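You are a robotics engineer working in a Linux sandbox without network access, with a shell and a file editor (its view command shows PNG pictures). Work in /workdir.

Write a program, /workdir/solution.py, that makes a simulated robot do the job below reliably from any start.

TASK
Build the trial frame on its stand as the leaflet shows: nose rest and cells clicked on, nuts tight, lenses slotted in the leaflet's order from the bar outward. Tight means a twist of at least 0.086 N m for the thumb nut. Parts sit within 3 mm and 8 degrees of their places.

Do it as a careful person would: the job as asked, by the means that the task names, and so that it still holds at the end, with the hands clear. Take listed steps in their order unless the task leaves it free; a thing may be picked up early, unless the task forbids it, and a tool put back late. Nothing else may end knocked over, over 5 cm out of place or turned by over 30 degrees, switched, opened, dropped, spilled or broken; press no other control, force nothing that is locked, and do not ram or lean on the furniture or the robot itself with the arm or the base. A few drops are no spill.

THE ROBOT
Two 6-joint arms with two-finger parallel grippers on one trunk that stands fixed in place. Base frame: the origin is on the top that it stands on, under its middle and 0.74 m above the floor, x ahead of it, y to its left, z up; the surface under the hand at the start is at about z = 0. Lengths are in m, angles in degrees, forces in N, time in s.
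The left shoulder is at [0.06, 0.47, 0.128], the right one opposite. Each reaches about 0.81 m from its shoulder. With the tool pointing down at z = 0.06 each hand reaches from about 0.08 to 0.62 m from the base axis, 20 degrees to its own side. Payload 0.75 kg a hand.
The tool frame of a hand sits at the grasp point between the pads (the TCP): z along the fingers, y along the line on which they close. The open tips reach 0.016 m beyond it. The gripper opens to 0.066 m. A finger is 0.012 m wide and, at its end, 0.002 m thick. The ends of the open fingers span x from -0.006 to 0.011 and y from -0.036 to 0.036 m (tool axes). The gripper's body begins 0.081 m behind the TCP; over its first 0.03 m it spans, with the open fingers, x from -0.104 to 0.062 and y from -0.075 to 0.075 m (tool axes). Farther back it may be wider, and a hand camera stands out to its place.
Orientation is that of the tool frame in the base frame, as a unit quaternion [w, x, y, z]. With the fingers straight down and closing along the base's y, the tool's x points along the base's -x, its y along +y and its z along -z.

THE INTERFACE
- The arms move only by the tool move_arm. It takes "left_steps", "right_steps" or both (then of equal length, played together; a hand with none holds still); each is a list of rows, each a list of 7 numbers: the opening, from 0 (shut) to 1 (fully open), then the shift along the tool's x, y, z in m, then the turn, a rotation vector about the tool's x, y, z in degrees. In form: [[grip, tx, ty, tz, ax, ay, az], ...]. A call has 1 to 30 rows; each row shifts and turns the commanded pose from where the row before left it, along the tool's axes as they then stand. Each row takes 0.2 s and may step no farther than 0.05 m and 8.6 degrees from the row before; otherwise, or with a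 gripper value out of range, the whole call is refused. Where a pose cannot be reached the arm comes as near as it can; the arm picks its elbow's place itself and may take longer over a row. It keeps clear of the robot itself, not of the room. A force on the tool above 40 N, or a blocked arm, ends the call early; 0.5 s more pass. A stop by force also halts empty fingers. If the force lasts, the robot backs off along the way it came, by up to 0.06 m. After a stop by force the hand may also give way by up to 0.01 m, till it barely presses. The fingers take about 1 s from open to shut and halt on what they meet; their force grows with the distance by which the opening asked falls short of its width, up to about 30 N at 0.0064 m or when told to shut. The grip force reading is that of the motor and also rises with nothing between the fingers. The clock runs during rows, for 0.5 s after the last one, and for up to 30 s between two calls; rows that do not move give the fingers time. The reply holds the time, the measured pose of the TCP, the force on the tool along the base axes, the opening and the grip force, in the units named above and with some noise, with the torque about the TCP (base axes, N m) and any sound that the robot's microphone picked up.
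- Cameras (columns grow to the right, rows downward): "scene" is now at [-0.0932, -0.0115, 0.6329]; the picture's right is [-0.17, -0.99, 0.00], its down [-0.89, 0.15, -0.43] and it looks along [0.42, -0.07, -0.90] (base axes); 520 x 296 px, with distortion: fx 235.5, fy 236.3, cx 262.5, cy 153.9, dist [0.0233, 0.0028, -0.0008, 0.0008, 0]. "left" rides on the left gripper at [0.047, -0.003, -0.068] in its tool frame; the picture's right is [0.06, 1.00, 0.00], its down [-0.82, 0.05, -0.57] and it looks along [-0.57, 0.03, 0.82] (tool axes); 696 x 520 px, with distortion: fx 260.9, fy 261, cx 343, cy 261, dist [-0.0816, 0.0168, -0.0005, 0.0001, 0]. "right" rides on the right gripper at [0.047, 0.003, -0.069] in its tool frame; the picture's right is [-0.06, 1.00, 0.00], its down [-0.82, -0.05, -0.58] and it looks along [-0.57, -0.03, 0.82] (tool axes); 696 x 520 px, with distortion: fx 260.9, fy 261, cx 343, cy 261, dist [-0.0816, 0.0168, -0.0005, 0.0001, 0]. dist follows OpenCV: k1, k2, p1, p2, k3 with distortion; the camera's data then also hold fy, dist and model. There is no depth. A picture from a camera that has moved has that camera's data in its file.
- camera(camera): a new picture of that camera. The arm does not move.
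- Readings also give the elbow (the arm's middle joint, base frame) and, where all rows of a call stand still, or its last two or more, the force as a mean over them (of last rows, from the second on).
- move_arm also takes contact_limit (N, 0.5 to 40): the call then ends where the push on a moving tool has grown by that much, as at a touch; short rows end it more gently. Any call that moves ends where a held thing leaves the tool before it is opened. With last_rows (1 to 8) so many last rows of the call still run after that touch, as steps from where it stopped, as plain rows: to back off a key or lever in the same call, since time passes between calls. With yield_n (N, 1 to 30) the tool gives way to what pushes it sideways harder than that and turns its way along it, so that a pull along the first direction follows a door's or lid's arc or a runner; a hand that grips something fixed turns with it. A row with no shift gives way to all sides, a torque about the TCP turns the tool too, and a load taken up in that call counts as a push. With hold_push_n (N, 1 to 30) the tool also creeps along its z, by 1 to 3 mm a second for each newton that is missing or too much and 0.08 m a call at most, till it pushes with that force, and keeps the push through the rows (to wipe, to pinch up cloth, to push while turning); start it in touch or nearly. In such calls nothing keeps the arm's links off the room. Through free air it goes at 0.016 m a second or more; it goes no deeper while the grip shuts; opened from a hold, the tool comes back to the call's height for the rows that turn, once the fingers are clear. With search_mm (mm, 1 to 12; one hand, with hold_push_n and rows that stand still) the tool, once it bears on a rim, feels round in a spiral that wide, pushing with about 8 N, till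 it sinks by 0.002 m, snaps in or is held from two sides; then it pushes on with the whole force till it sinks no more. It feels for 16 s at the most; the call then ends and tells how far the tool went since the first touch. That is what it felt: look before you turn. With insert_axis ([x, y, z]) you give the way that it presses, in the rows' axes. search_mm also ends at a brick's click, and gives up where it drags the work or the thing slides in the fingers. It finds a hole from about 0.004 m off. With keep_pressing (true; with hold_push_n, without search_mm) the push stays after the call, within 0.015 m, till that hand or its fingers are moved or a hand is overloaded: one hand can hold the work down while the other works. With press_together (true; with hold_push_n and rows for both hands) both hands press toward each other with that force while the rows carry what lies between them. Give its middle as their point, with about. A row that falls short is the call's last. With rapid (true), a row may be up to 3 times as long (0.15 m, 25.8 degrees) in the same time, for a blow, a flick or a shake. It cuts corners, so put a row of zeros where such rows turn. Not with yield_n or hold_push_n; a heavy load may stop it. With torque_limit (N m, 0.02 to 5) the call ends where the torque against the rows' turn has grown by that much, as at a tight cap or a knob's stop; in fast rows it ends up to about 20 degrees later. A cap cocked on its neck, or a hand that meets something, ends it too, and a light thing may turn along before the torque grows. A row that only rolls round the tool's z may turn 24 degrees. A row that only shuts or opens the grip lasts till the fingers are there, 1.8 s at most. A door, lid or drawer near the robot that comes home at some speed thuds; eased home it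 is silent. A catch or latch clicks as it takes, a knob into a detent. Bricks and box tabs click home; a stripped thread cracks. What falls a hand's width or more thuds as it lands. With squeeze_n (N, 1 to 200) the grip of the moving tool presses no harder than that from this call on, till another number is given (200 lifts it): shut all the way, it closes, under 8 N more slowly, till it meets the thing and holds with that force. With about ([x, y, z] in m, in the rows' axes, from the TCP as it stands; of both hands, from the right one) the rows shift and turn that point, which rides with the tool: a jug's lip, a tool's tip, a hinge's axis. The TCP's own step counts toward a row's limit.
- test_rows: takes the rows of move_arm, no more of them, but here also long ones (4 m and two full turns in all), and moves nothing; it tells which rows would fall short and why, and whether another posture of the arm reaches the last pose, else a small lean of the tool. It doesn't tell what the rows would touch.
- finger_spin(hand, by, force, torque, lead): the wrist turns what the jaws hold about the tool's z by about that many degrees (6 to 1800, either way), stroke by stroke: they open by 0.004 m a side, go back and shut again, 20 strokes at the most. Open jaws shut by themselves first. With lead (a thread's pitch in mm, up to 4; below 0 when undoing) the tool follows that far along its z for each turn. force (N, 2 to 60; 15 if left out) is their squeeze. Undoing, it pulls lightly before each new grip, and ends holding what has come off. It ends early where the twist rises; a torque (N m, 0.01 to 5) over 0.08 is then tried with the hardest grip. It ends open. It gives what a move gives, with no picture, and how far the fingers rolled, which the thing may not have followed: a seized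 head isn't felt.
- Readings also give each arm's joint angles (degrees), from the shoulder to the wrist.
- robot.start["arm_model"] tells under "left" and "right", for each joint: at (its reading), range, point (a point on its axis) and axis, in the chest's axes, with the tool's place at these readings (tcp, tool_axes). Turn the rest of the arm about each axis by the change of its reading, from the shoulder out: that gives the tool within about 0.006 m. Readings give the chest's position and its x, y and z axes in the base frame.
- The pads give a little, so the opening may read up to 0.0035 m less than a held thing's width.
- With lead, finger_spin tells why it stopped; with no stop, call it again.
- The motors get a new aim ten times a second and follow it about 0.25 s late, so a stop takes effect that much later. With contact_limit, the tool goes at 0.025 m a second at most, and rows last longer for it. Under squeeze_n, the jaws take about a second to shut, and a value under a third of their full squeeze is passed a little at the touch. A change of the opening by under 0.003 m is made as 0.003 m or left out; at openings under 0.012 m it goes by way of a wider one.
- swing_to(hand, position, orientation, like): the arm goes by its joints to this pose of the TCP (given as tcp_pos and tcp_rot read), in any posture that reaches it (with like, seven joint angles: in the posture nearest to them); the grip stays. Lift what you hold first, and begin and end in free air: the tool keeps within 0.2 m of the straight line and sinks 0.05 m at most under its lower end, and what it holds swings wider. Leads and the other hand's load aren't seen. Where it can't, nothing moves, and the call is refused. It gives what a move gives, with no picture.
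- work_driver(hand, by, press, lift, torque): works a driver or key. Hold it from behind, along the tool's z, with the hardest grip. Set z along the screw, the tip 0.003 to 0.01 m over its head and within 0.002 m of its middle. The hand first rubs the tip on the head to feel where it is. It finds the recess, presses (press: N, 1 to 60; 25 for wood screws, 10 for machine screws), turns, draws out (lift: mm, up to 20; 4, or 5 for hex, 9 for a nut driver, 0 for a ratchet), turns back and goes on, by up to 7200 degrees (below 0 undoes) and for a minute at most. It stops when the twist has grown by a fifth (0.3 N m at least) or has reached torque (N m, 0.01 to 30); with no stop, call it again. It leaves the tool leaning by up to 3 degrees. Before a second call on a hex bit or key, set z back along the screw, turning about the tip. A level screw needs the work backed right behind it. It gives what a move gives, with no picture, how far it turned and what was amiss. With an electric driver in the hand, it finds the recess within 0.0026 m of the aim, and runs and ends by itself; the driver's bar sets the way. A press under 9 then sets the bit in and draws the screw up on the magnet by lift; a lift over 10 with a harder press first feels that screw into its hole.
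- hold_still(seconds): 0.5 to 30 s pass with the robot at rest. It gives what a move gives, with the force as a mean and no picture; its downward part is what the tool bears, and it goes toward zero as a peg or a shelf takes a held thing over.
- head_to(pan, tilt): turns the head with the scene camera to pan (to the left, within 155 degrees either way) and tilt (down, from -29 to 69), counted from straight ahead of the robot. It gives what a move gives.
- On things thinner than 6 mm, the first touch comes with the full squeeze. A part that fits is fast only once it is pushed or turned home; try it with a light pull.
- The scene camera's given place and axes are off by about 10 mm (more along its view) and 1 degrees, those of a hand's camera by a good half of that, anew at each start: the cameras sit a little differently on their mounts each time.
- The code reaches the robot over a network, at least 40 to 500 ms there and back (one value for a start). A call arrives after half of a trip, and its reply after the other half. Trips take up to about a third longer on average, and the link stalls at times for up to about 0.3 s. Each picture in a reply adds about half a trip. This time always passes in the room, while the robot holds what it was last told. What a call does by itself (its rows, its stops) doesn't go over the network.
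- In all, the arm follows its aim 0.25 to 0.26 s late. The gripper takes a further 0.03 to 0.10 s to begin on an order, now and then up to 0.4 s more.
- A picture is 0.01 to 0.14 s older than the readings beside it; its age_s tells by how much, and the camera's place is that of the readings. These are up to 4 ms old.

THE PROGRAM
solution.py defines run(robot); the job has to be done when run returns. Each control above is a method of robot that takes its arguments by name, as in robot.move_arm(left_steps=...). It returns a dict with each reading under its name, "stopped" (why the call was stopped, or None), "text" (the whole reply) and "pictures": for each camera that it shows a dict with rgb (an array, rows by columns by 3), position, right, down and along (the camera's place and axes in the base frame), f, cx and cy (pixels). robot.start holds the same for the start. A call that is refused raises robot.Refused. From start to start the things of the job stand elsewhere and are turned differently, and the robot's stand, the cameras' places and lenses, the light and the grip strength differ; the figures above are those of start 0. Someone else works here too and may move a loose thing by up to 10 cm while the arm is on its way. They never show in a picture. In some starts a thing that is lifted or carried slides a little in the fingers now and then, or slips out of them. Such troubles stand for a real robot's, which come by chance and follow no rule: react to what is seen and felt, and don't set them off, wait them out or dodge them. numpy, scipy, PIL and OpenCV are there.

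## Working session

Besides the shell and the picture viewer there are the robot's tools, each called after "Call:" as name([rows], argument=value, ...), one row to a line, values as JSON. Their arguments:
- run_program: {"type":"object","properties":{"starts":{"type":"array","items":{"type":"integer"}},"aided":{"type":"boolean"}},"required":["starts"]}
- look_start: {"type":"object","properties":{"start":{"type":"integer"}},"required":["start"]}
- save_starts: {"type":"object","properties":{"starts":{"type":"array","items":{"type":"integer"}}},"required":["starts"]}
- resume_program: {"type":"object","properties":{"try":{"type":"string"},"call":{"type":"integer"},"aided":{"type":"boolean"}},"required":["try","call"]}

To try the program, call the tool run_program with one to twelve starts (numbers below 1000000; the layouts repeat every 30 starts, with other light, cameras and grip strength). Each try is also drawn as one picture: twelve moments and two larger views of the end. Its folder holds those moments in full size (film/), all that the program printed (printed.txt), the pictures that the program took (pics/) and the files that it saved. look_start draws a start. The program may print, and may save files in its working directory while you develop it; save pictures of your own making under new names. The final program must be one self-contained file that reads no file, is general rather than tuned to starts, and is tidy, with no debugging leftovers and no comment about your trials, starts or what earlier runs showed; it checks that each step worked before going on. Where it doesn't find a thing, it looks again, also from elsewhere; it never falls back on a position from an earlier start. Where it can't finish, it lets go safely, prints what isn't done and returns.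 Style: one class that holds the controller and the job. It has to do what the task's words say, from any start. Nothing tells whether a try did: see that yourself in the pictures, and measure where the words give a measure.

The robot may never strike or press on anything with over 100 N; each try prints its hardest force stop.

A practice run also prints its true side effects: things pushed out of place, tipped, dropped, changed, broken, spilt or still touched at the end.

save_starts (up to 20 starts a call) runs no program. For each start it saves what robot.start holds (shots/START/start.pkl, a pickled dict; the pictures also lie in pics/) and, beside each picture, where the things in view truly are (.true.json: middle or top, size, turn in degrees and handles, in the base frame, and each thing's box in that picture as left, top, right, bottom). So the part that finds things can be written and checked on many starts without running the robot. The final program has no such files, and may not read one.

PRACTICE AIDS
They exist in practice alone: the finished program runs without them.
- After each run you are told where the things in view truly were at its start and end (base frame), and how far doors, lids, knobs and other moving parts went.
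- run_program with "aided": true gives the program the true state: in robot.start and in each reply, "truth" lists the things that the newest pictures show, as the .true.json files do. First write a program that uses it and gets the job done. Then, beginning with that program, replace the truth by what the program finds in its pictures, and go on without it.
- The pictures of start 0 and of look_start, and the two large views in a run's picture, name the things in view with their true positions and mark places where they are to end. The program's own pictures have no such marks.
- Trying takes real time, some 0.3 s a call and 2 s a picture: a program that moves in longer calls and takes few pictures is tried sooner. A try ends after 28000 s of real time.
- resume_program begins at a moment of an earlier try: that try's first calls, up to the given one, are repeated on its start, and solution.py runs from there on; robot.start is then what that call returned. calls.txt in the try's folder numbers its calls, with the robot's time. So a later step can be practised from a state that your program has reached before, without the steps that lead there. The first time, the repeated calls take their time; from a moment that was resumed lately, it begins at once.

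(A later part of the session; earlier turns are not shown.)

```bash
cd /workdir && cat src/k_hands.py
```

```text
    # -- Handling the parts ----------------------------------------------------------------------

    def hover(self, arm, tool):
        """Travel to straight above a pose, with the hand and its load over the top of things."""
        height = max(30, CEILING - 10 - carry(tool, self.extent(arm))[:, 2].min())
        self.travel(arm, self.posture(arm, lifted(tool, height)))

    def glide(self, arm, tool, pace=12.0):
        self.follow(arm, self.line_to(arm, tool), pace)

    def back_off(self, arm, direction, distance):
        """Move away from something, first along the fingers if they are empty, whatever the commanded pose is."""
        first = self.place_of(arm) @ pose((0, 0, 0 if arm.load else -10))
        last = pose((distance if arm.load else distance - 10) * direction) @ first
        self.move(arm, self.line_to(arm, first, last), 10, learn=False)

    def see(self, arm, thing, *others):
        """Look at a part or a plate that has to show, and to be where it was; so has the hand's load."""
        def middle(node):
            return inv(self.place_of(arm)) @ self.place_of(node) @ pose(node.shape.middle)

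        before = {node: middle(node) for node in (thing, arm.load) if node}
        view = self.look(arm, thing, *others)
        for node, was in before.items():
            # The fingers' opening vouches for a lens, which is seen edge on, and for a part that shows poorly.
            felt = node is arm.load and (node.kind == 'lens' or node.reviews) and abs(arm.opening - arm.bite) < 0.7
            if not felt and not {node, *self.riders(node)} & set(view.seen):
                node.examined = False
                raise Setback(f'the {node.name} does not show')
            shift, turn = np.linalg.norm(np.split(gap(middle(node), was), 2), axis=1)
            if shift > 12 or (turn > 12 and node.kind != 'nut'):
                raise Setback(f'the {node.name} has moved')
        return view

    def approach(self, arm, target, along, keys, things, tolerance, aside=np.zeros(3), start=16):
        """Bring the tool exactly to a pose from a little way off, looking on the way. The target gives that pose."""
        def before(distance, share=0):
            return pose(share * aside - distance * along) @ target()

        for attempt in range(4):
            trim = arm.trim if attempt else np.zeros(6)
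            away = gap(target(), self.place_of(arm))[:3] @ along
            self.follow(arm, self.line_to(arm, before(max(start, away - 12), 1), before(start, 1)), 10)
            arm.trim = trim
            for distance in range(start - 6, 15, -6):
                self.check(arm, self.inch(arm, before(distance, 1), keys.mean(0), along))
            if attempt == 0:
                self.see(arm, *things)
            for distance, share in (12, 0.3), (8.5, 0), (5.5, 0), (2.5, 0), (0, 0):
                self.check(arm, self.inch(arm, before(distance, share), keys.mean(0), along))
            if arm.load and attempt < 2:
                self.see(arm, *things)
            if np.linalg.norm(self.aside(arm, target(), keys, along), axis=1).max() < tolerance + 0.25 * attempt:
                return
        raise Setback(f'the {arm.name} hand does not come into line')

    def lower(self, arm, tool, key, depth, up=EZ):
        """Go on down to some depth below a pose, or till the hand bears on something or a clip snaps.

        Gives how high above the pose the key point of the tool stays.
        """
        def height(place):
            return (carry(place, key) - carry(tool, key)) @ up

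        asked, here = height(links(arm.name, arm.wanted, arm.errors)[-1]), height(self.place_of(arm))
        free, self.touched = arm.force, True
        while here > 0.4 - depth and asked > here - 9 and 'snap' not in self.heard:
            asked -= np.clip(here + depth, 0.8, 3)
            stopped = self.inch(arm, pose(asked * up) @ tool, key, -up)
            last, here = here, height(self.place_of(arm))
            self.note('lower', float(asked), float(here), arm.force, FrameBuilder.aside(self, arm, tool, key[None], up)[0])
            if stopped or ((arm.force - free) @ up > 6 and last - here < 0.8):
                break
        return here

    def press(self, arm, key, most, travel):
        """Press straight down ever harder, till a clip snaps or the hand has sunk by some way or slides aside."""
        start, lead = carry(self.place_of(arm), key), yielding(arm.name, arm.q, key, -EZ)
        rest = arm.q + drag(arm.q, np.sign(lead) * (0, 1, 1, 0, 0, 0)) + arm.bias[1]
        for push in range(4, 70, 4):
            shift = carry(self.place_of(arm), key) - start
            self.note('press', shift, float(arm.force[2]))
            if ('snap' in self.heard or not arm.sure or arm.force[2] > most
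                    or shift[2] < -travel or np.linalg.norm(shift[:2]) > 2.5):
                break
            self.send(arm, [rest + push * lead])

    def take_hold(self, arm, thing, grasp):
        """Shut the fingers on a part, which they turn and centre between them."""
        self.set_grip(arm, 0)
        if not max(0.8, grasp.width - 4.5) < arm.opening < grasp.width + 1.5:
            raise Setback(f'the {thing.name} is not between the fingers as it should be')
        local, pinch = inv(self.place_of(arm)) @ self.place_of(thing), carry(grasp.tool, BITE)
        axis = local[:3, :3] @ grasp.tool[:3, 1]
        turned = rot(unit(np.cross(axis, EY)) * angle_between(axis, EY)) @ local[:3, :3]
        local = pose(carry(local, pinch) * (1, 0, 1), turned) @ pose(-pinch)
        self.put(thing, arm, self.place_of(arm) @ local, 'held')
        self.loosen(thing, (1, 0.4, 1, 1, 3, 1.5))
        arm.load, arm.bite = thing, arm.opening
        thing.width, thing.examined, thing.reviews = grasp.width, True, 0
        for rider in self.riders(thing):
            rider.examined = False

    def let_go(self, arm, opening):
        self.relax(arm)
        arm.load = None
        self.set_grip(arm, opening)
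        self.back_off(arm, EZ, 35)

    def pick(self, arm, thing, grasp, turn, opening):
        def target():
            return self.place_of(thing) @ grasp.tool

        self.lay(thing, self.place_of(thing) @ turn)
        thing.failed.append((arm, grasp))
        arm.grip = opening / 66
        self.hover(arm, target())
        self.see(arm, thing)
        points = self.obstacles(thing, target()[:3, 3])
        narrow = [z for z in range(16, 60, 6) if self.clearance(points, lifted(target(), z), opening, opening) < 4]
        self.approach(arm, lambda: lifted(target(), 2), -EZ, BITE[None], [thing], 1.2, start=max([4, *narrow]) + 12)
        thing.examined = False
        # Where the fingertips have to come close to the top that the part lies on, they feel for that top.
        spare = self.headroom(target(), opening)
        if self.lower(arm, target(), BITE, 3 if spare < 1 else 0) > 3:
            raise Setback(f'the fingers do not get down beside the {thing.name}')
        self.relax(arm)
        plate, foot = thing.parent, self.place_of(arm)
        self.take_hold(arm, thing, grasp)
        self.back_off(arm, EZ, 25)
        view = self.see(arm, thing)
        if plate and plate not in view.seen and self.tipped(view, plate):
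            self.glide(arm, foot, 4)
            self.lay(thing, self.place_of(thing))
            self.let_go(arm, opening)
            thing.examined = False
            raise Setback(f'the {thing.name} sticks to the {plate.name}')
        thing.failed.pop()

    def hand_over(self, thing, grasp, place):
        giver = thing.parent
        taker = self.other(giver)

        def target():
            return self.place_of(thing) @ grasp.tool

        self.travel(giver, joints_for(giver.name, place @ inv(thing.local), giver.errors))
        self.loosen(thing, CARRIED)
        self.see(giver, thing)
        taker.grip = min(66, grasp.width + 12) / 66
        self.travel(taker, joints_for(taker.name, target() @ pose((0, 0, -STAND_OFF)), taker.errors), beside=True)
        width = thing.width
        try:
            self.see(taker, thing)
            self.glide(taker, target() @ pose((0, 0, -40)))
            self.see(taker, thing)
            self.approach(taker, target, target()[:3, 2], BITE[None], [thing], 1.2)
            self.take_hold(taker, thing, grasp)
        except Setback:
            thing.failed.append((taker, grasp))
            self.set_grip(taker, grasp.width + 12)
            self.back_off(taker, -self.place_of(taker)[:3, 2], STAND_OFF / 2)
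            raise
        giver.load = None
        self.set_grip(giver, width + 10)
        self.back_off(giver, -self.place_of(giver)[:3, 2], STAND_OFF)
        self.see(taker, thing)

    def lay_down(self, arm, thing, place):
        """Put a part down on the bench, to take it anew."""
        def target():
            return place @ inv(thing.local)

        self.hover(arm, target())
        self.loosen(thing, CARRIED)
        self.see(arm, thing)
        self.glide(arm, lifted(target(), 9))
        self.lower(arm, target(), BITE, 4)
        self.lay(thing, place)
        self.let_go(arm, thing.width + 12)
        thing.examined = thing in self.look(arm, thing).seen

    def set_aside(self, arm):
        """Put down on a bare spot, by feel, what a hand holds in a way that is not known or of no use."""
        thing = arm.load
        self.over_bare_spot(arm)
        tool = lifted(self.place_of(arm), 19 - self.place_of(arm)[2, 3])
        self.glide(arm, lifted(tool, min(2 * thing.shape.radius, CEILING - 30)))
        self.lower(arm, tool, BITE, 0)
        self.lose(thing)
        self.let_go(arm, thing.width + 20)

    # -- Fitting the parts -----------------------------------------------------------------------

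    def see_seat(self, arm, thing):
        """Look at the place where a part goes. The bar is free to roll a little in its pockets."""
        bar = self.parts[0]
        if thing is bar:
            self.see(arm, self.stand)
            return
        self.loosen(bar, (0.1, 0.2, 0, 1.5, 0, 0))
        view = self.see(arm, self.stand, thing.base, bar, thing)
        sound = self.seated(bar) if bar in view.seen else self.fit(view, bar).count < 200
        if self.touched and not sound:
            bar.examined = self.touched = False
            raise Setback('the bar is not as it was')

    def rises(self, thing, place=None):
        """How high each of the spots on top of a part stands above where it belongs."""
        tops, place = SEATS[thing.kind].tops, self.place_of(thing) if place is None else place
        return (carry(inv(self.goal_of(thing)) @ place, tops) - tops)[:, 2]

    def height_of(self, thing):
        """How high a part stands on its seat: a nut by the turns that it has left, any other by its looks."""
        return thing.run * NUT_LEAD if thing.kind == 'nut' else self.rises(thing).max()

    def seated(self, thing, place=None):
        """Whether a part is down on its seat. A bar that has rolled in its pockets stands a little higher."""
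        place = self.place_of(thing) if place is None else place
        shift, turn = self.misfit(thing, place)
        spare = 0.2 * abs(rotvec(inv(self.goal_of(thing)) @ place)[0]) if thing.kind == 'bar' else 0
        return np.linalg.norm(shift) < 2.6 + spare and turn < 7 and self.rises(thing, place).max() < 2.4 + spare

    def expect_seated(self, thing, height):
        self.put(thing, thing.base, self.goal_of(thing) @ pose(height * EZ), 'placed')
        self.loosen(thing, SEATS[thing.kind].play)

    def insert(self, arm, thing, offset, opening):
        """Bring the part in the hand onto its seat, or to an offset from that, and let it go."""
        seat, beside = SEATS[thing.kind], DITHER[thing.misses % len(DITHER)]
        entry, (_, back, up) = seat.entry - offset[2, 3], self.goal_of(thing)[:3, :3].T
        hemmed_in = any(part.base is thing.base and part.state == 'placed' and part.goal[1, 3] < thing.goal[1, 3]
                        for part in self.parts)
        behind = back * (0 if hemmed_in else seat.behind)

        def target(height=0.0):
            return self.goal_of(thing) @ pose((*beside, height)) @ offset @ inv(thing.local)

        self.hover(arm, pose(behind) @ target(entry))
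        self.loosen(thing, CARRIED)
        self.see_seat(arm, thing)
        keys = carry(thing.local, seat.keys)
        self.approach(arm, lambda: target(entry + 1.5), -up, keys, [self.stand, thing.base], 0.8, behind)
        height = self.lower(arm, target(), keys.mean(0), 0 if offset[2, 3] else 3, up)
        if thing.kind == 'nut':
            self.feel_for_stud(arm, thing, target, height)
        elif height > seat.catch and 'snap' not in self.heard:
            thing.misses += 1
            raise Setback(f'the {thing.name} does not go in')
        over_seat = np.linalg.norm(carry(inv(thing.local), BITE)[:2]) < 5
        if thing.kind in CLIPS and over_seat and angle_between(self.place_of(arm)[:3, 2], -EZ) < 20:
            self.press(arm, carry(thing.local, (0, 0, 0)), 24, 3.5)
        thing.done = thing.kind in CLIPS and 'snap' in self.heard
        thing.fitted, thing.run, thing.pushes = True, NUT_RUN, 0
        self.expect_seated(thing, 0 if thing.done else seat.left)
        self.let_go(arm, opening)
        self.check_fit(arm, thing)

    def feel_for_stud(self, arm, nut, target, height):
        """If a nut has not sunk as far as it should, try it a little aside, till it sinks.

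        It is never drawn back up: once its thread has caught, the whole frame would come along.
        """
        key, axes, first = nut.local[:3, 3], self.goal_of(nut)[:3, :3], height
        for beside in PROBES if abs(first - SEATS['nut'].left) > 1.9 else ():
            shift = pose(axes[:, :2] @ beside)
            self.relax(arm)
            for lift in 2, 2.5, 1:
                self.check(arm, self.inch(arm, shift @ target(first + lift), key, -axes[:, 2]))
            if self.lower(arm, shift @ target(first - 4), key, 1, axes[:, 2]) < 1.8:
                break

    def check_fit(self, arm, thing):
        """See how a part sits once the hand has left it; where that is not plain, it is left to be examined."""
        shows = thing in self.look(arm, thing.base, thing).seen
        self.note('sits', shows, *self.misfit(thing, self.place_of(thing)), self.rises(thing))
        if thing.kind in FASTENED:
            thing.examined = thing.done or (shows and self.in_seat(thing, self.place_of(thing)))
        else:
            thing.done = thing.done or (shows and self.seated(thing))
            thing.examined = thing.done and (thing.kind != 'side arm' or thing.pushes > 0)

    def come_down_on(self, thing, spot, key, opening, turns, upright=1, stop=3):
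        """Bring a point of an empty hand to just above a spot of a part that is on its seat."""
        arm, local = self.stance(thing, spot, key, opening, turns, upright)

        def target(height=0.0):
            return self.goal_of(thing) @ pose((height + self.height_of(thing)) * EZ) @ local

        arm.grip = opening / 66
        self.hover(arm, target())
        self.see_seat(arm, thing)
        self.approach(arm, lambda: target(stop), -EZ, key[None], [self.stand, thing.base, thing], 0.8)
        return arm, target()

    def push_home(self, thing):
        """Press a part down with the shut fingers, each time a little harder."""
        rises = self.rises(thing)
        arm, tool = self.come_down_on(thing, SEATS[thing.kind].tops[rises.argmax()], TIP, 0, ANY_WAY)
        rise = self.height_of(thing)
        rise += self.lower(arm, tool, TIP, rise + 3.5)
        thing.pushes += 1
        thing.done = abs(rise) < 2.4 and np.sum(rises > 2.4) < 2
        if thing.kind in CLIPS:
            self.press(arm, TIP, 29 + 4 * thing.pushes, rise + 3)
            thing.done = 'snap' in self.heard or (thing.done and thing.pushes > 3)
        self.expect_seated(thing, 0 if thing.done else np.clip(rise, 0, 8))
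        self.relax(arm)
        self.back_off(arm, EZ, 35)
        self.check_fit(arm, thing)

    def reseat(self, bar):
        """Put an end of the bar that has ridden up on its pocket back in, without lifting the other end."""
        spot = np.array([-52, 52])[self.rises(bar).argmax()], 0, -4
        arm, tool = self.come_down_on(bar, spot, BITE, 32, [(0, 0, 0), (180, 0, 0)], stop=0)
        along = self.misfit(bar, self.place_of(bar))[0][0] * self.goal_of(bar)[:3, 0]
        tool, rise = pose(-along) @ tool, self.height_of(bar)
        bar.pushes += 1
        for opening in 20, 12, 5:
            self.set_grip(arm, opening)
        for lift in 1, 1:
            self.check(arm, self.inch(arm, lifted(tool, lift), BITE, -EZ))
        self.lower(arm, tool, BITE, rise + 1)
        self.expect_seated(bar, 0)
        self.let_go(arm, 24)
        self.check_fit(arm, bar)
        for rider in self.riders(bar):
            rider.examined = rider.examined and rider.kind != 'side arm'

    def right_side_arm(self, thing):
        """Set right a side arm that has its nut on. If it is out of its fork, the nut is undone some turns first."""
        if self.misfit(thing, self.place_of(thing))[1] < 5:
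            self.push_home(thing)
        elif thing.nut.run < 900:
            thing.examined = False
            self.spin(thing.nut, -1200, NUT_WIDTH - 5)
        else:
            self.swing_back(thing)

    def swing_back(self, thing):
        """Tip up a side arm that has swung round its stud, and bring it back over the wall of its fork."""
        swung, pinch = inv(self.goal_of(thing)) @ self.place_of(thing), (0, 55, 5.5)
        (pitch, _, angle), spot = rotvec(swung), carry(swung, pinch) - self.height_of(thing) * EZ
        arm, tool = self.come_down_on(thing, spot, BITE, 26, [(angle - 90, 0, 0), (angle + 90, 0, 0)], stop=0)
        self.set_grip(arm, 5)
        stages = [(1, tip) for tip in np.linspace(pitch, 13, 8)[1:]]
        stages += [(share, 13) for share in (0.99, 0.7, 0.4, 0.1, 0)] + [(0, tip) for tip in (10, 7, 4, 2)]
        for share, tip in stages:
            at = carry(self.goal_of(thing) @ turn_z(share * angle) @ pose(turn=tip * EX), pinch)
            axes = rot((share - 1) * angle * EZ) @ tool[:3, :3]
            self.check(arm, self.inch(arm, pose(at, axes) @ pose(-BITE), BITE, EZ * (share == 1)))
        self.expect_seated(thing, 0)
        self.let_go(arm, 22)
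        thing.examined, thing.impasses = False, thing.impasses + 1

    def straighten(self, cell, slots):
        """Stand the tabs of two lenses in a cell upright, by closing the fingers loosely on them from both sides."""
        spot = 0, np.mean([SLOTS[slot] for slot in slots]), -3.7
        arm, _ = self.come_down_on(cell, spot, TIP, 54, ALONG, stop=0)
        for opening in 42, 30, 21, 15.5, 30, 41:
            self.set_grip(arm, opening)
        self.back_off(arm, EZ, 35)

    def raise_tab(self, lens):
        """Push the tab of a lens that has rolled far over most of the way back up, with one finger at its corner."""
        def spot(roll, beside, below):
            return carry(lens.goal @ turn_y(roll), (6.7 * side, 0, 40.6)) + ((beside - 33) * side, -2.2, -below)

        side = np.sign(lens.roll)
        start = spot(lens.roll, 2.5, 3)
        arm, tool = self.come_down_on(lens.base, start, TIP, 66, STEEP, stop=0)
        for roll in lens.roll, *np.linspace(lens.roll, 15 * side, 9):
            shift = self.goal_of(lens.base)[:3, :3] @ (spot(roll, -1, 4.5) - start)
            self.check(arm, self.inch(arm, pose(shift) @ tool, TIP, EZ))
        lens.roll = ASKEW
        self.back_off(arm, EZ, 35)

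    def surround(self, nut, key):
        """Bring the open fingers down around a nut; gives the arm, its pose and how far it can roll back and forth.

        A push along the bar would lever the bar's other end out of its pocket. So the fingers close
        across the bar, a little inward of the nut, and the strokes are short.
        """
        def clear(angle):
            q = arm.q - SIDE[arm.name] * angle * np.eye(6)[5]
            return abs(q[5]) < 160 and self.hand_gap(arm, q, NUT_WIDTH + 10) > 0

        arm, tool = self.come_down_on(nut, (-0.5 * np.sign(nut.goal[0, 3]), 0, 5.5), key, NUT_WIDTH + 10, ACROSS, 4)
        self.lower(arm, tool, key, 0)
        arm.way = np.zeros(6)
        self.keep_station(arm, tool)
        back, forth = (max([0, *itertools.takewhile(clear, range(5 * way, 40 * way, 5 * way))], key=abs)
                       for way in (-1, 1))
        if forth - back < 25:
            raise Setback(f'there is no room to turn the {nut.name}')
        return arm, tool, back, forth

    def keep_station(self, arm, tool):
        """Lean the joints' aims against the way that a rolling hand has crept from its pose."""
        self.note('station', carry(self.place_of(arm), 16 * EZ) - carry(tool, 16 * EZ))
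        q = self.posture(arm, tool)
        arm.way = np.clip(0.8 * arm.way + 0.5 * (q - arm.q), -0.5, 0.5)
        self.send(arm, [np.r_[(q + drag(q, arm.way) + arm.offset)[:5], arm.aim[5]]])

    def leave_nut(self, arm, nut):
        self.set_grip(arm, NUT_WIDTH + 10)
        self.expect_seated(nut, self.height_of(nut))
        self.back_off(arm, EZ, 25)
        self.check_fit(arm, nut)

    def spin(self, nut, angle, grip):
        """Run a nut down its stud by an angle, or back up, stroke by stroke."""
        arm, tool, back, forth = self.surround(nut, np.array([0.3, 0, 16]))
        count = math.ceil(abs(angle) / (forth - back))
        stroke, nut.done = angle // count, False
        self.roll(arm, (NUT_WIDTH + 10, back if angle > 0 else forth))
        for k in range(count):
            self.keep_station(arm, lifted(tool, -k * stroke * NUT_LEAD))
            nut.run -= stroke
            self.roll(arm, (grip, stroke), (grip, 0), (NUT_WIDTH + 8, -stroke))
        self.leave_nut(arm, nut)

    def tighten(self, nut):
        """Turn a nut on in small steps with the hardest grip, till the wrist feels that it is tight."""
        arm, tool, back, forth = self.surround(nut, np.array([1.7, 0, 16]))
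        back, twists = max(back, -30), [0.0] * 8
        count = (min(forth, 30) - back) // 3
        for k in range(4 * count):
            if k % count == 0:
                self.roll(arm, (NUT_WIDTH + 10, -3 * count if k else back))
                self.keep_station(arm, tool)
            self.roll(arm, (0, 3))
            if not NUT_WIDTH - 4 < arm.opening < NUT_WIDTH + 2:
                nut.examined = False
                raise Setback(f'the {nut.name} is not between the fingers')
            twists.append(-arm.torque @ links(arm.name, arm.q)[-1][:3, 2] - WRIST_FRICTION)
            nut.done = np.mean(twists[-3:]) > 1.4 * TIGHT or np.mean(twists[-8:]) > TIGHT
            if nut.done:
                break
        self.note('twists', len(twists) - 8, ' '.join(f'{t * 100:.0f}' for t in twists[8:]), arm.force)
        self.leave_nut(arm, nut)
```

```bash
cd /workdir && cat src/g_look.py && cat src/e_things.py
```

```text
    # -- Looking ---------------------------------------------------------------------------------

    def snap(self, arm, picture=None):
        """A new view through a hand's camera."""
        if picture is None:
            picture = self.robot.camera(camera=arm.name)['pictures'][arm.name]
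        view = make_view(picture, arm.white)
        view.arm, view.pose = arm, self.place_of(arm.camera)
        own = [PALM.solids[0]] + [s for piece in FINGERS + [FINGER_ROOT] for s in both_fingers(piece, arm.opening)]
        mask_out(view, [carry(inv(arm.camera.local), solid) for solid in own])
        other = self.other(arm)
        frames = links(other.name, other.q, other.errors)
        view.hand = [(PALM, frames[6]), (FOREARM, frames[3])] + [
            (FINGER, frames[6] @ np.diag((1, side, 1, 1)) @ pose((0, other.opening / 2, 0))) for side in (1, -1)]
        return view

    def sight(self, view, thing, place):
        """A view with all that may hide a thing in it, if the thing is at that place."""
        back = inv(view.pose)
        middle = carry(back @ place, thing.shape.middle)
        others = []
        for shape, where in view.hand + [(t.shape, self.place_of(t)) for t in self.things
                                         if t is not thing and t.state != 'unseen']:
            centre = carry(back @ where, shape.middle)
            along = np.clip(centre @ middle / (middle @ middle), 0, 1)
            if np.linalg.norm(centre - along * middle) < shape.radius + thing.shape.radius:
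                others.append((shape, back @ where))
        return view, others

    def fit(self, view, thing, leeway=12, place=None, spread=np.zeros(6)):
        """Fit a thing in the newest view of a camera, near where the filter has it or near a place."""
        view.pose = self.place_of(view.arm.camera)
        place = self.place_of(thing) if place is None else place
        moves = adjoint(inv(place)) @ (self.motion_of(thing if thing.state != 'unseen' else None)
                                       - self.motion_of(view.arm.camera))
        cov = moves @ self.cov @ moves.T + self.doubt(thing, spread, place) + 1e-6 * np.eye(6)
        return align([self.sight(view, thing, place)], thing.shape, place, cov, leeway)

    def accept(self, view, thing, fit, gate=math.inf):
        """Take a fit into the filter, allowing for what is not exact in the shapes and the lens."""
        ray = thing.shape.middle - (inv(fit.place) @ view.pose)[:3, 3]
        far, size = np.linalg.norm(ray), thing.shape.radius
        side = 0.1 + far / 1200
        turn = side / size / RAD
        floor = scatter(pose(thing.shape.middle, pointing(ray, (0.6, 0.7, 0.4))),
                        (side, side, side * max(1.5, far / size), 2 * turn, 2 * turn, turn))
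        taken = self.fuse(thing, view.arm.camera, fit, floor, gate)
        view.pose = self.place_of(view.arm.camera)
        return taken

    def shift_to(self, view, thing, fit, spread):
        """A thing is found somewhere else than where it was."""
        self.put(thing, thing.parent, fit.prior, 'loose' if thing.state == 'unseen' else thing.state)
        self.loosen(thing, spread)
        self.accept(view, thing, fit)

    def calibrate(self, arm, picture=None):
        """Find how a camera sits on its hand from the look of the fingers."""
        view = self.snap(arm, picture)
        mask_out(view, [])
        arm.shape = make_shape({'dark': [s for piece in FINGERS for s in both_fingers(piece, arm.opening)]})
        if self.cov[arm.camera.at, arm.camera.at].trace() > 10:
            given, trials = arm.camera.local, []
            for shift in itertools.product((0, -7, 7), (0,), (0, -9, 9), (0,), (0,), (0,)):
                arm.camera.local = nudge(given, np.array(shift))
                fit = self.fit(view, arm, 60)
                trials.append((fit.support, (inv(fit.place) @ view.pose)[:3, 3].tolist()))
            arm.camera.local = pose(max(trials)[1], given[:3, :3])
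        fit = self.fit(view, arm, 6)
        if fit.support > 0.35:
            self.accept(view, arm, fit)
        return fit

    def in_view(self, view, thing):
        """The share of a thing that lies in the clear part of a view."""
        cloud = thing.shape.cloud[::1 + len(thing.shape.cloud) // 200]
        points = carry(inv(view.pose) @ self.place_of(thing), cloud)
        return np.mean(sample(view.clear, project(view, points)) * (points[:, 2] > 15))

    def plate_fit(self, view, plate):
        """The best fit of the stand or a board anywhere in a view, or None."""
        material, half = PLATES[plate.model]
        fits = [self.fit(view, plate, 12, spot @ turn_z(quarter), (15, 15, 0, 0, 0, 6))
                for spot in plate_spots(view, material, half, 2)
                for quarter in range(0, 360, 90 if half[0] == half[1] else 180)]
        best = max((f for f in fits if f.count > 300 and f.support > 0.5), key=upright_support, default=None)
        return best if best and upright_support(best) > 0.35 else None

    def find_plates(self, view, wanted):
        """Search a view for plates, the plainest first; what stands on one is taken to have moved with it."""
        seen = []
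        while True:
            fits = [(plate, self.plate_fit(view, plate)) for plate in wanted if plate not in seen]
            fits = [(plate, fit) for plate, fit in fits if fit]
            if not fits:
                return seen
            plate, fit = max(fits, key=lambda f: f[1].support * min(f[1].count, 450))
            if plate.state == 'unseen' or not self.accept(view, plate, fit, 30):
                self.shift_to(view, plate, fit, (60, 60, 0, 0, 0, 20))
            seen.append(plate)

    def track_plate(self, view, plate):
        """Follow a plate that may have been nudged, from a hand that may be a little off; tells whether it shows."""
        self.loosen(plate, (0.15, 0.15, 0, 0, 0, 0.05))
        near = self.fit(view, plate)
        far = self.fit(view, plate, spread=(3, 3, 2, 0.7, 0.7, 1)) if near.count > 200 else near
        plain = near.support > 0.45 + 15 / (near.count + 1) and near.count > 70 + near.reach ** 2
        if plain and near.support > far.support - 0.04 and self.accept(view, plate, near, 30):
            return True
        if far is near or far.support < 0.45 + 30 / (far.count + 1):
            return False
        tool = np.arange(view.arm.at.stop - 6, view.arm.at.stop)
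        self.cov[tool, tool] += 4 * ERROR_SPREAD[-6:] ** 2
        self.loosen(plate, (3, 3, 0, 0, 0, 1))
        return self.accept(view, plate, far, 40)

    def tipped(self, view, plate):
        """Whether a view shows a plate lifted at one side."""
        fit = self.fit(view, plate, 30, lifted(self.place_of(plate), 6), (4, 4, 8, 5, 5, 3))
        return fit.support > 0.6 and fit.count > 300 and angle_between(fit.place[:3, 2], EZ) > 2

    def track_plates(self, view):
        """Follow the stand and the boards in a new view; gives those that it shows."""
        seen, missing = [], [plate for plate in self.plates if plate.state == 'unseen']
        for plate in sorted((p for p in self.plates if p not in missing), key=lambda p: -self.in_view(view, p)):
            share = self.in_view(view, plate)
            if share > 0.08 and self.track_plate(view, plate):
                seen.append(plate)
            elif share > 0.3:
                missing.append(plate)
        return seen + self.find_plates(view, missing)

    def fit_in(self, views, thing, place, spread):
        """Fit a thing in several views, whose poses are taken as they are."""
        return align([self.sight(view, thing, place) for view in views], thing.shape, place,
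                     self.doubt(thing, spread, place))

    def vacant(self, thing, place, leeway):
        """Whether a thing could be at a place without being inside another."""
        points, middle = carry(place, thing.shape.cloud[::3]), carry(place, thing.shape.middle)
        if any(np.linalg.norm(blank - middle[:2]) < 10 for blank in thing.blanks):
            return False
        for other in self.things:
            if other is not thing and other.state != 'unseen':
                back = inv(self.place_of(other))
                apart = np.linalg.norm(carry(back, middle) - other.shape.middle)
                twin = other.kind == thing.kind and apart < (6 if other.state == 'placed' else 13)
                if twin or depth_in(other.shape, carry(back, points)).max() > leeway:
                    return False
        return True

    def homes_of(self, thing):
        board, places = HOMES[thing.kind]
        board = next(plate for plate in self.plates if plate.name == board)
        return [self.place_of(board) @ place for place in places]

    def rests_of(self, thing):
        """The ways in which a thing may lie: on a level top, or astray on its holder."""
        astray = [pose(home[:3, 3] * EZ - thing.shape.middle * (1, 1, 0)) for home in HOMES[thing.kind][1][:1]]
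        return [resting_pose(thing.shape, unit(up)) for up in RESTS[thing.kind]] + astray

    def over(self, plate, points):
        return np.all(np.abs(carry(inv(self.place_of(plate)), points)[..., :2]) < PLATES[plate.name][1], -1)

    def floor_under(self, points):
        """The height of the bench or the plate under each of some points."""
        return PLATE_TOP * np.any([self.over(plate, points) for plate in self.plates], 0)

    def likeliest(self, thing, fits):
        """The best of some fits, or None. One that sinks into what it lies on is marked down."""
        def worth(fit):
            hull = carry(fit.place, thing.shape.hull)
            return merit(fit) - 0.16 * ramp((self.floor_under(hull) - hull[:, 2]).max(), 0.8, 2.8)

        return max(filter(None, fits), key=worth, default=None)

    def best_fit(self, views, thing, places, spread):
        fits = [self.fit_in(views, thing, place, spread) for place in places if self.vacant(thing, place, 4.5)]
        return self.likeliest(thing, [fit for fit in fits if fit.count > 30 and self.vacant(thing, fit.place, 3)])

    def sweep_for(self, views, thing, low, high):
        """The best fit of a thing that lies loose between two corners."""
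        edges = [edge_maps(view, [outline(view, t.shape, inv(view.pose) @ self.place_of(t), step=1.5)
                                  for t in self.things if t is not thing and t.state != 'unseen']) for view in views]
        places = sweep(views, edges, thing.shape, self.rests_of(thing), low, high, 24)
        return self.best_fit(views, thing, places, UNSURE)


# ---------------------------------------------------------------------------
# The job, as the leaflet shows it.
# ---------------------------------------------------------------------------

SHAPES = {'stand': make_shape(stand_solids()), 'parts board': make_shape(parts_board_solids()),
          'lens board': make_shape(lens_board_solids()), 'bar': make_shape(bar_solids()),
          'nose rest': make_shape(nose_rest_solids()), 'cell': make_shape(cell_solids()),
          'side arm': make_shape(side_arm_solids()), 'nut': make_shape(nut_solids())}
# Material and half size of the three flat things that the parts stand on.
PLATES = {'stand': ('teal', (91.7, 79.7)), 'parts board': ('wood', (99.8, 99.8)),
          'lens board': ('wood', (99.8, 99.8))}
# Lenses from the bar outward, for the cells on the left and on the right as seen from the front.
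LENS_ORDER = {-1: ('red', 'yellow', 'green'), 1: ('black', 'blue', 'white')}
SLOTS = -12.4, -19.4, -26.4
SHAPES.update({colour + ' lens': make_shape(lens_solids(colour)) for side in LENS_ORDER.values() for colour in side})
# Where the parts are kept: the board and the poses on it.
HOMES = {'bar': ('lens board', [pose((0, 62, 32))]), 'nose rest': ('parts board', [pose((66, -72, 54.3))]),
         'cell': ('parts board', [pose((55, 12, 70)), pose((55, 78, 70))]),
         'side arm': ('parts board', [pose((-42, -65, 43)), pose((-80, -65, 43))]),
         'nut': ('parts board', [pose((2, -75, PLATE_TOP)), pose((2, -35, PLATE_TOP))])}
HOMES['lens'] = 'lens board', [pose((x, y, 27.3)) for x in (-62, 0, 62) for y in (-8, -68)]
# The directions of each kind of part that can point up when it lies loose.
RESTS = {'bar': [EZ, EY], 'nut': [EZ, -EZ, EY], 'lens': [EY, (0.95, 0, -0.31), (-0.95, 0, -0.31)],
         'nose rest': [(0, -0.94, -0.35), (0, 0.9, 0.44), (-0.99, 0, -0.11), (0.99, 0, -0.11)],
         'cell': [EY, (0, 0.85, -0.53), (0, -0.96, 0.28), EZ, (0.91, 0.05, -0.4), (-0.91, 0.05, -0.4)],
         'side arm': [(0, 0.21, 0.98), EX, -EX, -EZ]}
# Those of them in which it is safe to lay the part down for a new grip.
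STEADY = {'bar': RESTS['bar'], 'nut': RESTS['nut'], 'lens': [], 'nose rest': RESTS['nose rest'],
          'cell': RESTS['cell'][:3], 'side arm': RESTS['side arm'][:3]}
# Where each kind of part may be pinched: the middle between the fingers, the closing axis, the width and a cost.
PINCHES = {
    'bar': [((x, 0, -4), EY, 9.8, abs(x) / 2) for x in (0, -15, 15, -30, 30, -52, 52)]
           + [((x, 0, -5.9), EZ, 11.8, 15) for x in (-32, 32)],
    'nose rest': [((x, 0, -1.5), EY, 16.7, abs(x)) for x in (0, -2.5, 2.5)]
                 + [((0, y, 1), EX, 11.8, 5 + abs(y)) for y in (0, -3, 3)] + [((0, 0, 9.5), EX, 10.3, 15)]
                 + [((x, 13, -34), EY, 13.3, 8) for x in (-6, 6)]
                 + [((0, 7.65, -19), EY, 3.3, 12), ((0, 7.65, -19), EX, 5.8, 12), ((0, 13, -38.5), EX, 21.5, 20)],
    'cell': [((0, 0, -1.5), EY, 16.7, 0), ((0, 0, -1), EX, 15.6, 10), ((0, -20, -56), EX, 16.4, 25)]
            + [((0, y, -37), EX, 46.4, 0) for y in (-9, -22)]
            + [((x, -18.5, -39), EY, 25.6, 10) for x in (-20, 20)]
            + [(rot((0, a, 0)) @ (0, -5.5, -19.7) - 35.7 * EZ, rot((0, a, 0)) @ EZ, 7.2, 30)
               for a in (-138, -42, 42, 138)],
    'side arm': [((0, y, 5.5), EX, 8.8, abs(y - 55) / 3) for y in (35, 55, 90)]
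                + [((0, y, 4.9), EZ, 9.4, abs(y - 60) / 3) for y in (35, 60, 88)],
    'nut': [((0, 0, 8.5), EX, 15.6, 0), ((0, 0, 8.5), EY, 15.6, 2), ((0, 0, 5), EX, 15.6, 5), ((0, 0, 6), EZ, 12, 20)],
    'lens': [((0, 0, 38), EY, 2.7, 0), ((0, 0, 26), EY, 2.7, 10), ((0, 0, -13), EY, 2.7, 20)]
            + [((x, 0, 0), EY, 2.7, 25) for x in (-16, 16)] + [((0, y, 0), EX, 37.7, 10) for y in (-3, 3)]}
# The point of the tool that goes to a pinch's middle, and the middle of the shut fingers' end.
BITE, TIP = np.array([3.2, 0, 12]), np.array([3.4, 0, 16])


def seat_of(entry, keys, tops, play, behind=0, drops=(0,), catch=4.5, left=0, stray=3.3, heed=(1, 1, 1)):
    """How a kind of part goes in.

    entry: the height at which it meets its seat; keys: its points that have to be in line by then;
    tops: where it can be pressed; play: how it may lie once it is in; behind: how far behind the seat
    it comes down at first; drops: how high above it it may be let go; catch: how high it may stay when
    lowered; left: how high it stays till it is fastened; stray: how far aside it can be set right
    on the spot; heed: how much its turn about each axis counts.
    """
    return SimpleNamespace(entry=entry, keys=np.array(keys, float), tops=np.array(tops, float), play=play,
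                           behind=behind, drops=drops, catch=catch, left=left, stray=stray, heed=heed)


SEATS = {
    'bar': seat_of(10, [(-70, 0, -12), (70, 0, -12)], [(-55, 0, 0), (55, 0, 0)], (0.6, 0.4, 0.3, 1, 0.2, 0.3),
                   catch=3.5, stray=7, heed=(0.4, 1, 1)),
    'nose rest': seat_of(11, [(-6, 0, -11), (6, 0, -11)], [(0, 0, 11.8)], (1, 0.4, 0.4, 1, 1, 1), 6, left=1),
    'cell': seat_of(11, [(-8, 0, -11), (8, 0, -11)], [(0, 0, 4)], (1, 0.4, 0.4, 1, 1, 1), -7, left=1),
    'side arm': seat_of(11, [(0, 0, 0), (0, 80, 0)], [(0, 28, 9.6)], (0.6, 0.6, 0.3, 0.4, 1, 0.6)),
    'nut': seat_of(10, [(0, 0, 0)], [(0, 0, 12)], (0.4, 0.4, 1.5, 2, 2, 0.1), left=4.2, heed=(1, 1, 0)),
    'lens': seat_of(19, [(-17, 0, 0), (17, 0, 0)], [(0, 0, 40.6)], (0.8, 0.6, 0.4, 1.5, 3, 1.5), -7,
                    drops=range(2, 11), catch=1.6, heed=(1, 0, 1))}
# How a side arm may miss its seat: with its eye on top of the stud, or swung out of its fork.
ASTRAY = {'side arm': [pose(11 * EZ, -8 * EX)] + [turn_z(angle) for angle in range(-40, 41, 10) if angle]}
CLIPS = 'nose rest', 'cell'
FASTENED = *CLIPS, 'nut'
MOST_STEPS = 30
# Where a part is aimed beside its seat, after it has not gone in so many times.
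DITHER = [(0, 0), (0, 0), (1.3, 0), (-1.3, 0), (0, 0.9), (0, -0.9)]
# How a hand may be turned over the frame (heading, slant, cost): any way, or closing across the bar or along it.
ANY_WAY = [(heading, 0, 0) for heading in range(0, 360, 20)]
ACROSS = [(heading, 0, 30 * abs(math.sin(heading * RAD))) for heading in range(0, 360, 15)]
ALONG = [(heading, slant, 0) for heading in (-90, 90) for slant in (0, 8, 16, 24)]
STEEP = [(heading, slant, 0) for heading in (-90, 90) for slant in (16, 22, 30, 38)]
# The rolls from which a lens's tab is askew, and from which it is too far over to be closed on from both sides.
ASKEW, OVER = 12, 28
# Where a nut that stays on top of its stud is tried next.
PROBES = [(0, 2.2), (0, -2.2), (1.8, 0), (-1.8, 0), (0, 0)]
# A nut's width, its way down for each degree, and the degrees that it turns freely before it nears the side arm.
NUT_WIDTH, NUT_LEAD, NUT_RUN = 15.6, 0.7 / 360, 2110
# The twist that makes a nut tight, and what the wrist's own friction adds to its reading.
TIGHT, WRIST_FRICTION = 0.086, 0.024
# The leaflet is a card that leans back from its lower edge; all else on the bench is lower than the ceiling.
LEAFLET_LEAN, LEAFLET_HALF, LEAFLET_HEIGHT = 27, 214, 300
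LEAFLET_DRAWINGS = [(153, 38), (25, 42), (-128, 42)] + [(y, z) for y in (153, 52, -50, -151) for z in (124, 212)]
CEILING = 118
# Where the hands pass a part, how far from it the taking hand starts, and the least cost of changing the hold.
MEETING, STAND_OFF, PASSING = (230, 0, 180), 90, 70
# The merit from which a part counts as seen, in the open and among the others on the frame.
PLAIN, FAINT = 0.3, 0.2
# How far a part is looked for around its pose, and how it may shift in the fingers on the way.
LEEWAY = {'loose': (6, 6, 1.5, 4, 4, 10), 'held': (4, 1, 4, 3, 15, 3), 'placed': (2, 2, 3, 3, 3, 3),
          'slotted': (4, 0.2, 1, 0.4, 15, 0.3), 'edge on': (0.7, 0.3, 3, 1, 2, 1)}
LYING = {'loose': (1.5, 1.5, 0.7, 2, 2, 3), 'slotted': (1, 0.2, 0.4, 0.4, 3, 0.2)}
CARRIED, UNSURE = (0.4, 0.1, 0.8, 0.3, 1.5, 0.3), (3, 3, 2, 7, 7, 8)
# Some parts turn less than that: these shares of the leeway count for their turns.
STAUNCH = {('nut', 'held'): (0.1, 0.1, 0.1), ('nut', 'loose'): (0.15, 0.15, 1), ('nut', 'unseen'): (0.15, 0.15, 1),
           ('side arm', 'held'): (0.3, 0.15, 0.3), ('lens', 'held'): (0.6, 1, 0.4)}


def leaflet_pose(view):
    """The pose of the leaflet's lower edge, found by its dark drawings on light paper; None if not in view."""
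    around = [(-15, 0), (15, 0), (0, -6), (-45, 6), (45, 6), (0, -28)]
    spots = carry(turn_y(LEAFLET_LEAN), [(0, y + dy, z + dz) for y, z in LEAFLET_DRAWINGS for dy, dz in around])
    feet = level_grid(np.arange(340, 640, 5.0), np.arange(-220, 320, 5.0), 0).reshape(-1, 1, 3)
    light, found = np.log(cv2.GaussianBlur(view.grey, (0, 0), 1.5) + 10), []
    for yaw in range(-30, 31, 2):
        pixels = pixels_of(view, feet + spots @ rot((0, 0, yaw)).T)
        level, clear = (sample(image, pixels).reshape(len(feet), -1, 6) for image in (light, view.clear))
        contrast = np.minimum(level[..., 3:].min(2) - level[..., :3].max(2), level[..., 3:].min(2) - level.max(2) + 0.4)
        score = np.mean(ramp(contrast, 0, 0.35) * clear.min(2), 1)
        found.append((score.max(), yaw, score.argmax()))
    score, yaw, k = max(found)
    return turn_z(yaw, feet[k, 0]) if score > 0.35 else None


@functools.cache
def grasps_of(model, kind):
    """The ways to hold a kind of part: poses of the tool in its frame, at every slant about each closing axis."""
    grasps = []
    for (middle, axis, width, cost), slant, flip in itertools.product(PINCHES[kind], range(0, 360, 15), (1, -1)):
        y, z = flip * axis, rot(slant * axis) @ (EX if axis[1] else EY)
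        tool = pose(middle, np.c_[np.cross(y, z), y, z]) @ pose(-BITE)
        if hand_clearance(carry(inv(tool), SHAPES[model].cloud), width + 1.4, width + 8) > 0.2:
            # The eye of a side arm is better held toward the camera than behind the fingers.
            blind = kind == 'side arm' and inv(tool)[0, 3] < -15
            grasps.append(Node(tool=tool, width=width, cost=cost + 40 * blind))
    return grasps


def turns_of(kind):
    """The turns that leave a kind of part as it was."""
    return [turn_z(angle) for angle in range(0, 180 if kind == 'nut' else 1, 30)]


@functools.cache
def hands_apart(giver, taker):
    """The least room between a hand that holds a part and one that comes along its own axis to take it."""
    if giver.tool[:3, 2] @ taker.tool[:3, 2] > 0.55:
        return 0.0
    least = 8.0
    for back in (0, 10, 25, 50):
        relative = inv(giver.tool) @ taker.tool @ pose((0, 0, -back))
        points = carry(relative, hand_cloud(taker.width + 12))
        least = min(least, hand_clearance(points, giver.width, giver.width + 8, 8))
        if least > 0:
            points = carry(inv(relative), hand_cloud(giver.width))
            least = min(least, hand_clearance(points, taker.width, taker.width + 12, 8))
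        if least <= 0:
            break
    return least


@functools.cache
def rests_for(model, kind, grasp):
    """The resting poses in which a part can be laid on the bench, or taken from it, with a grasp."""
    def handy(tool):
        return (tool[2, 2] < -0.6 and abs(tool[2, 1]) < 0.2
                and carry(tool, hand_hull(grasp.width + 12))[:, 2].min() > 0.6)

    rests = [resting_pose(SHAPES[model], unit(up)) for up in STEADY[kind]]
    return {k: rest for k, rest in enumerate(rests) if handy(rest @ grasp.tool)}
```

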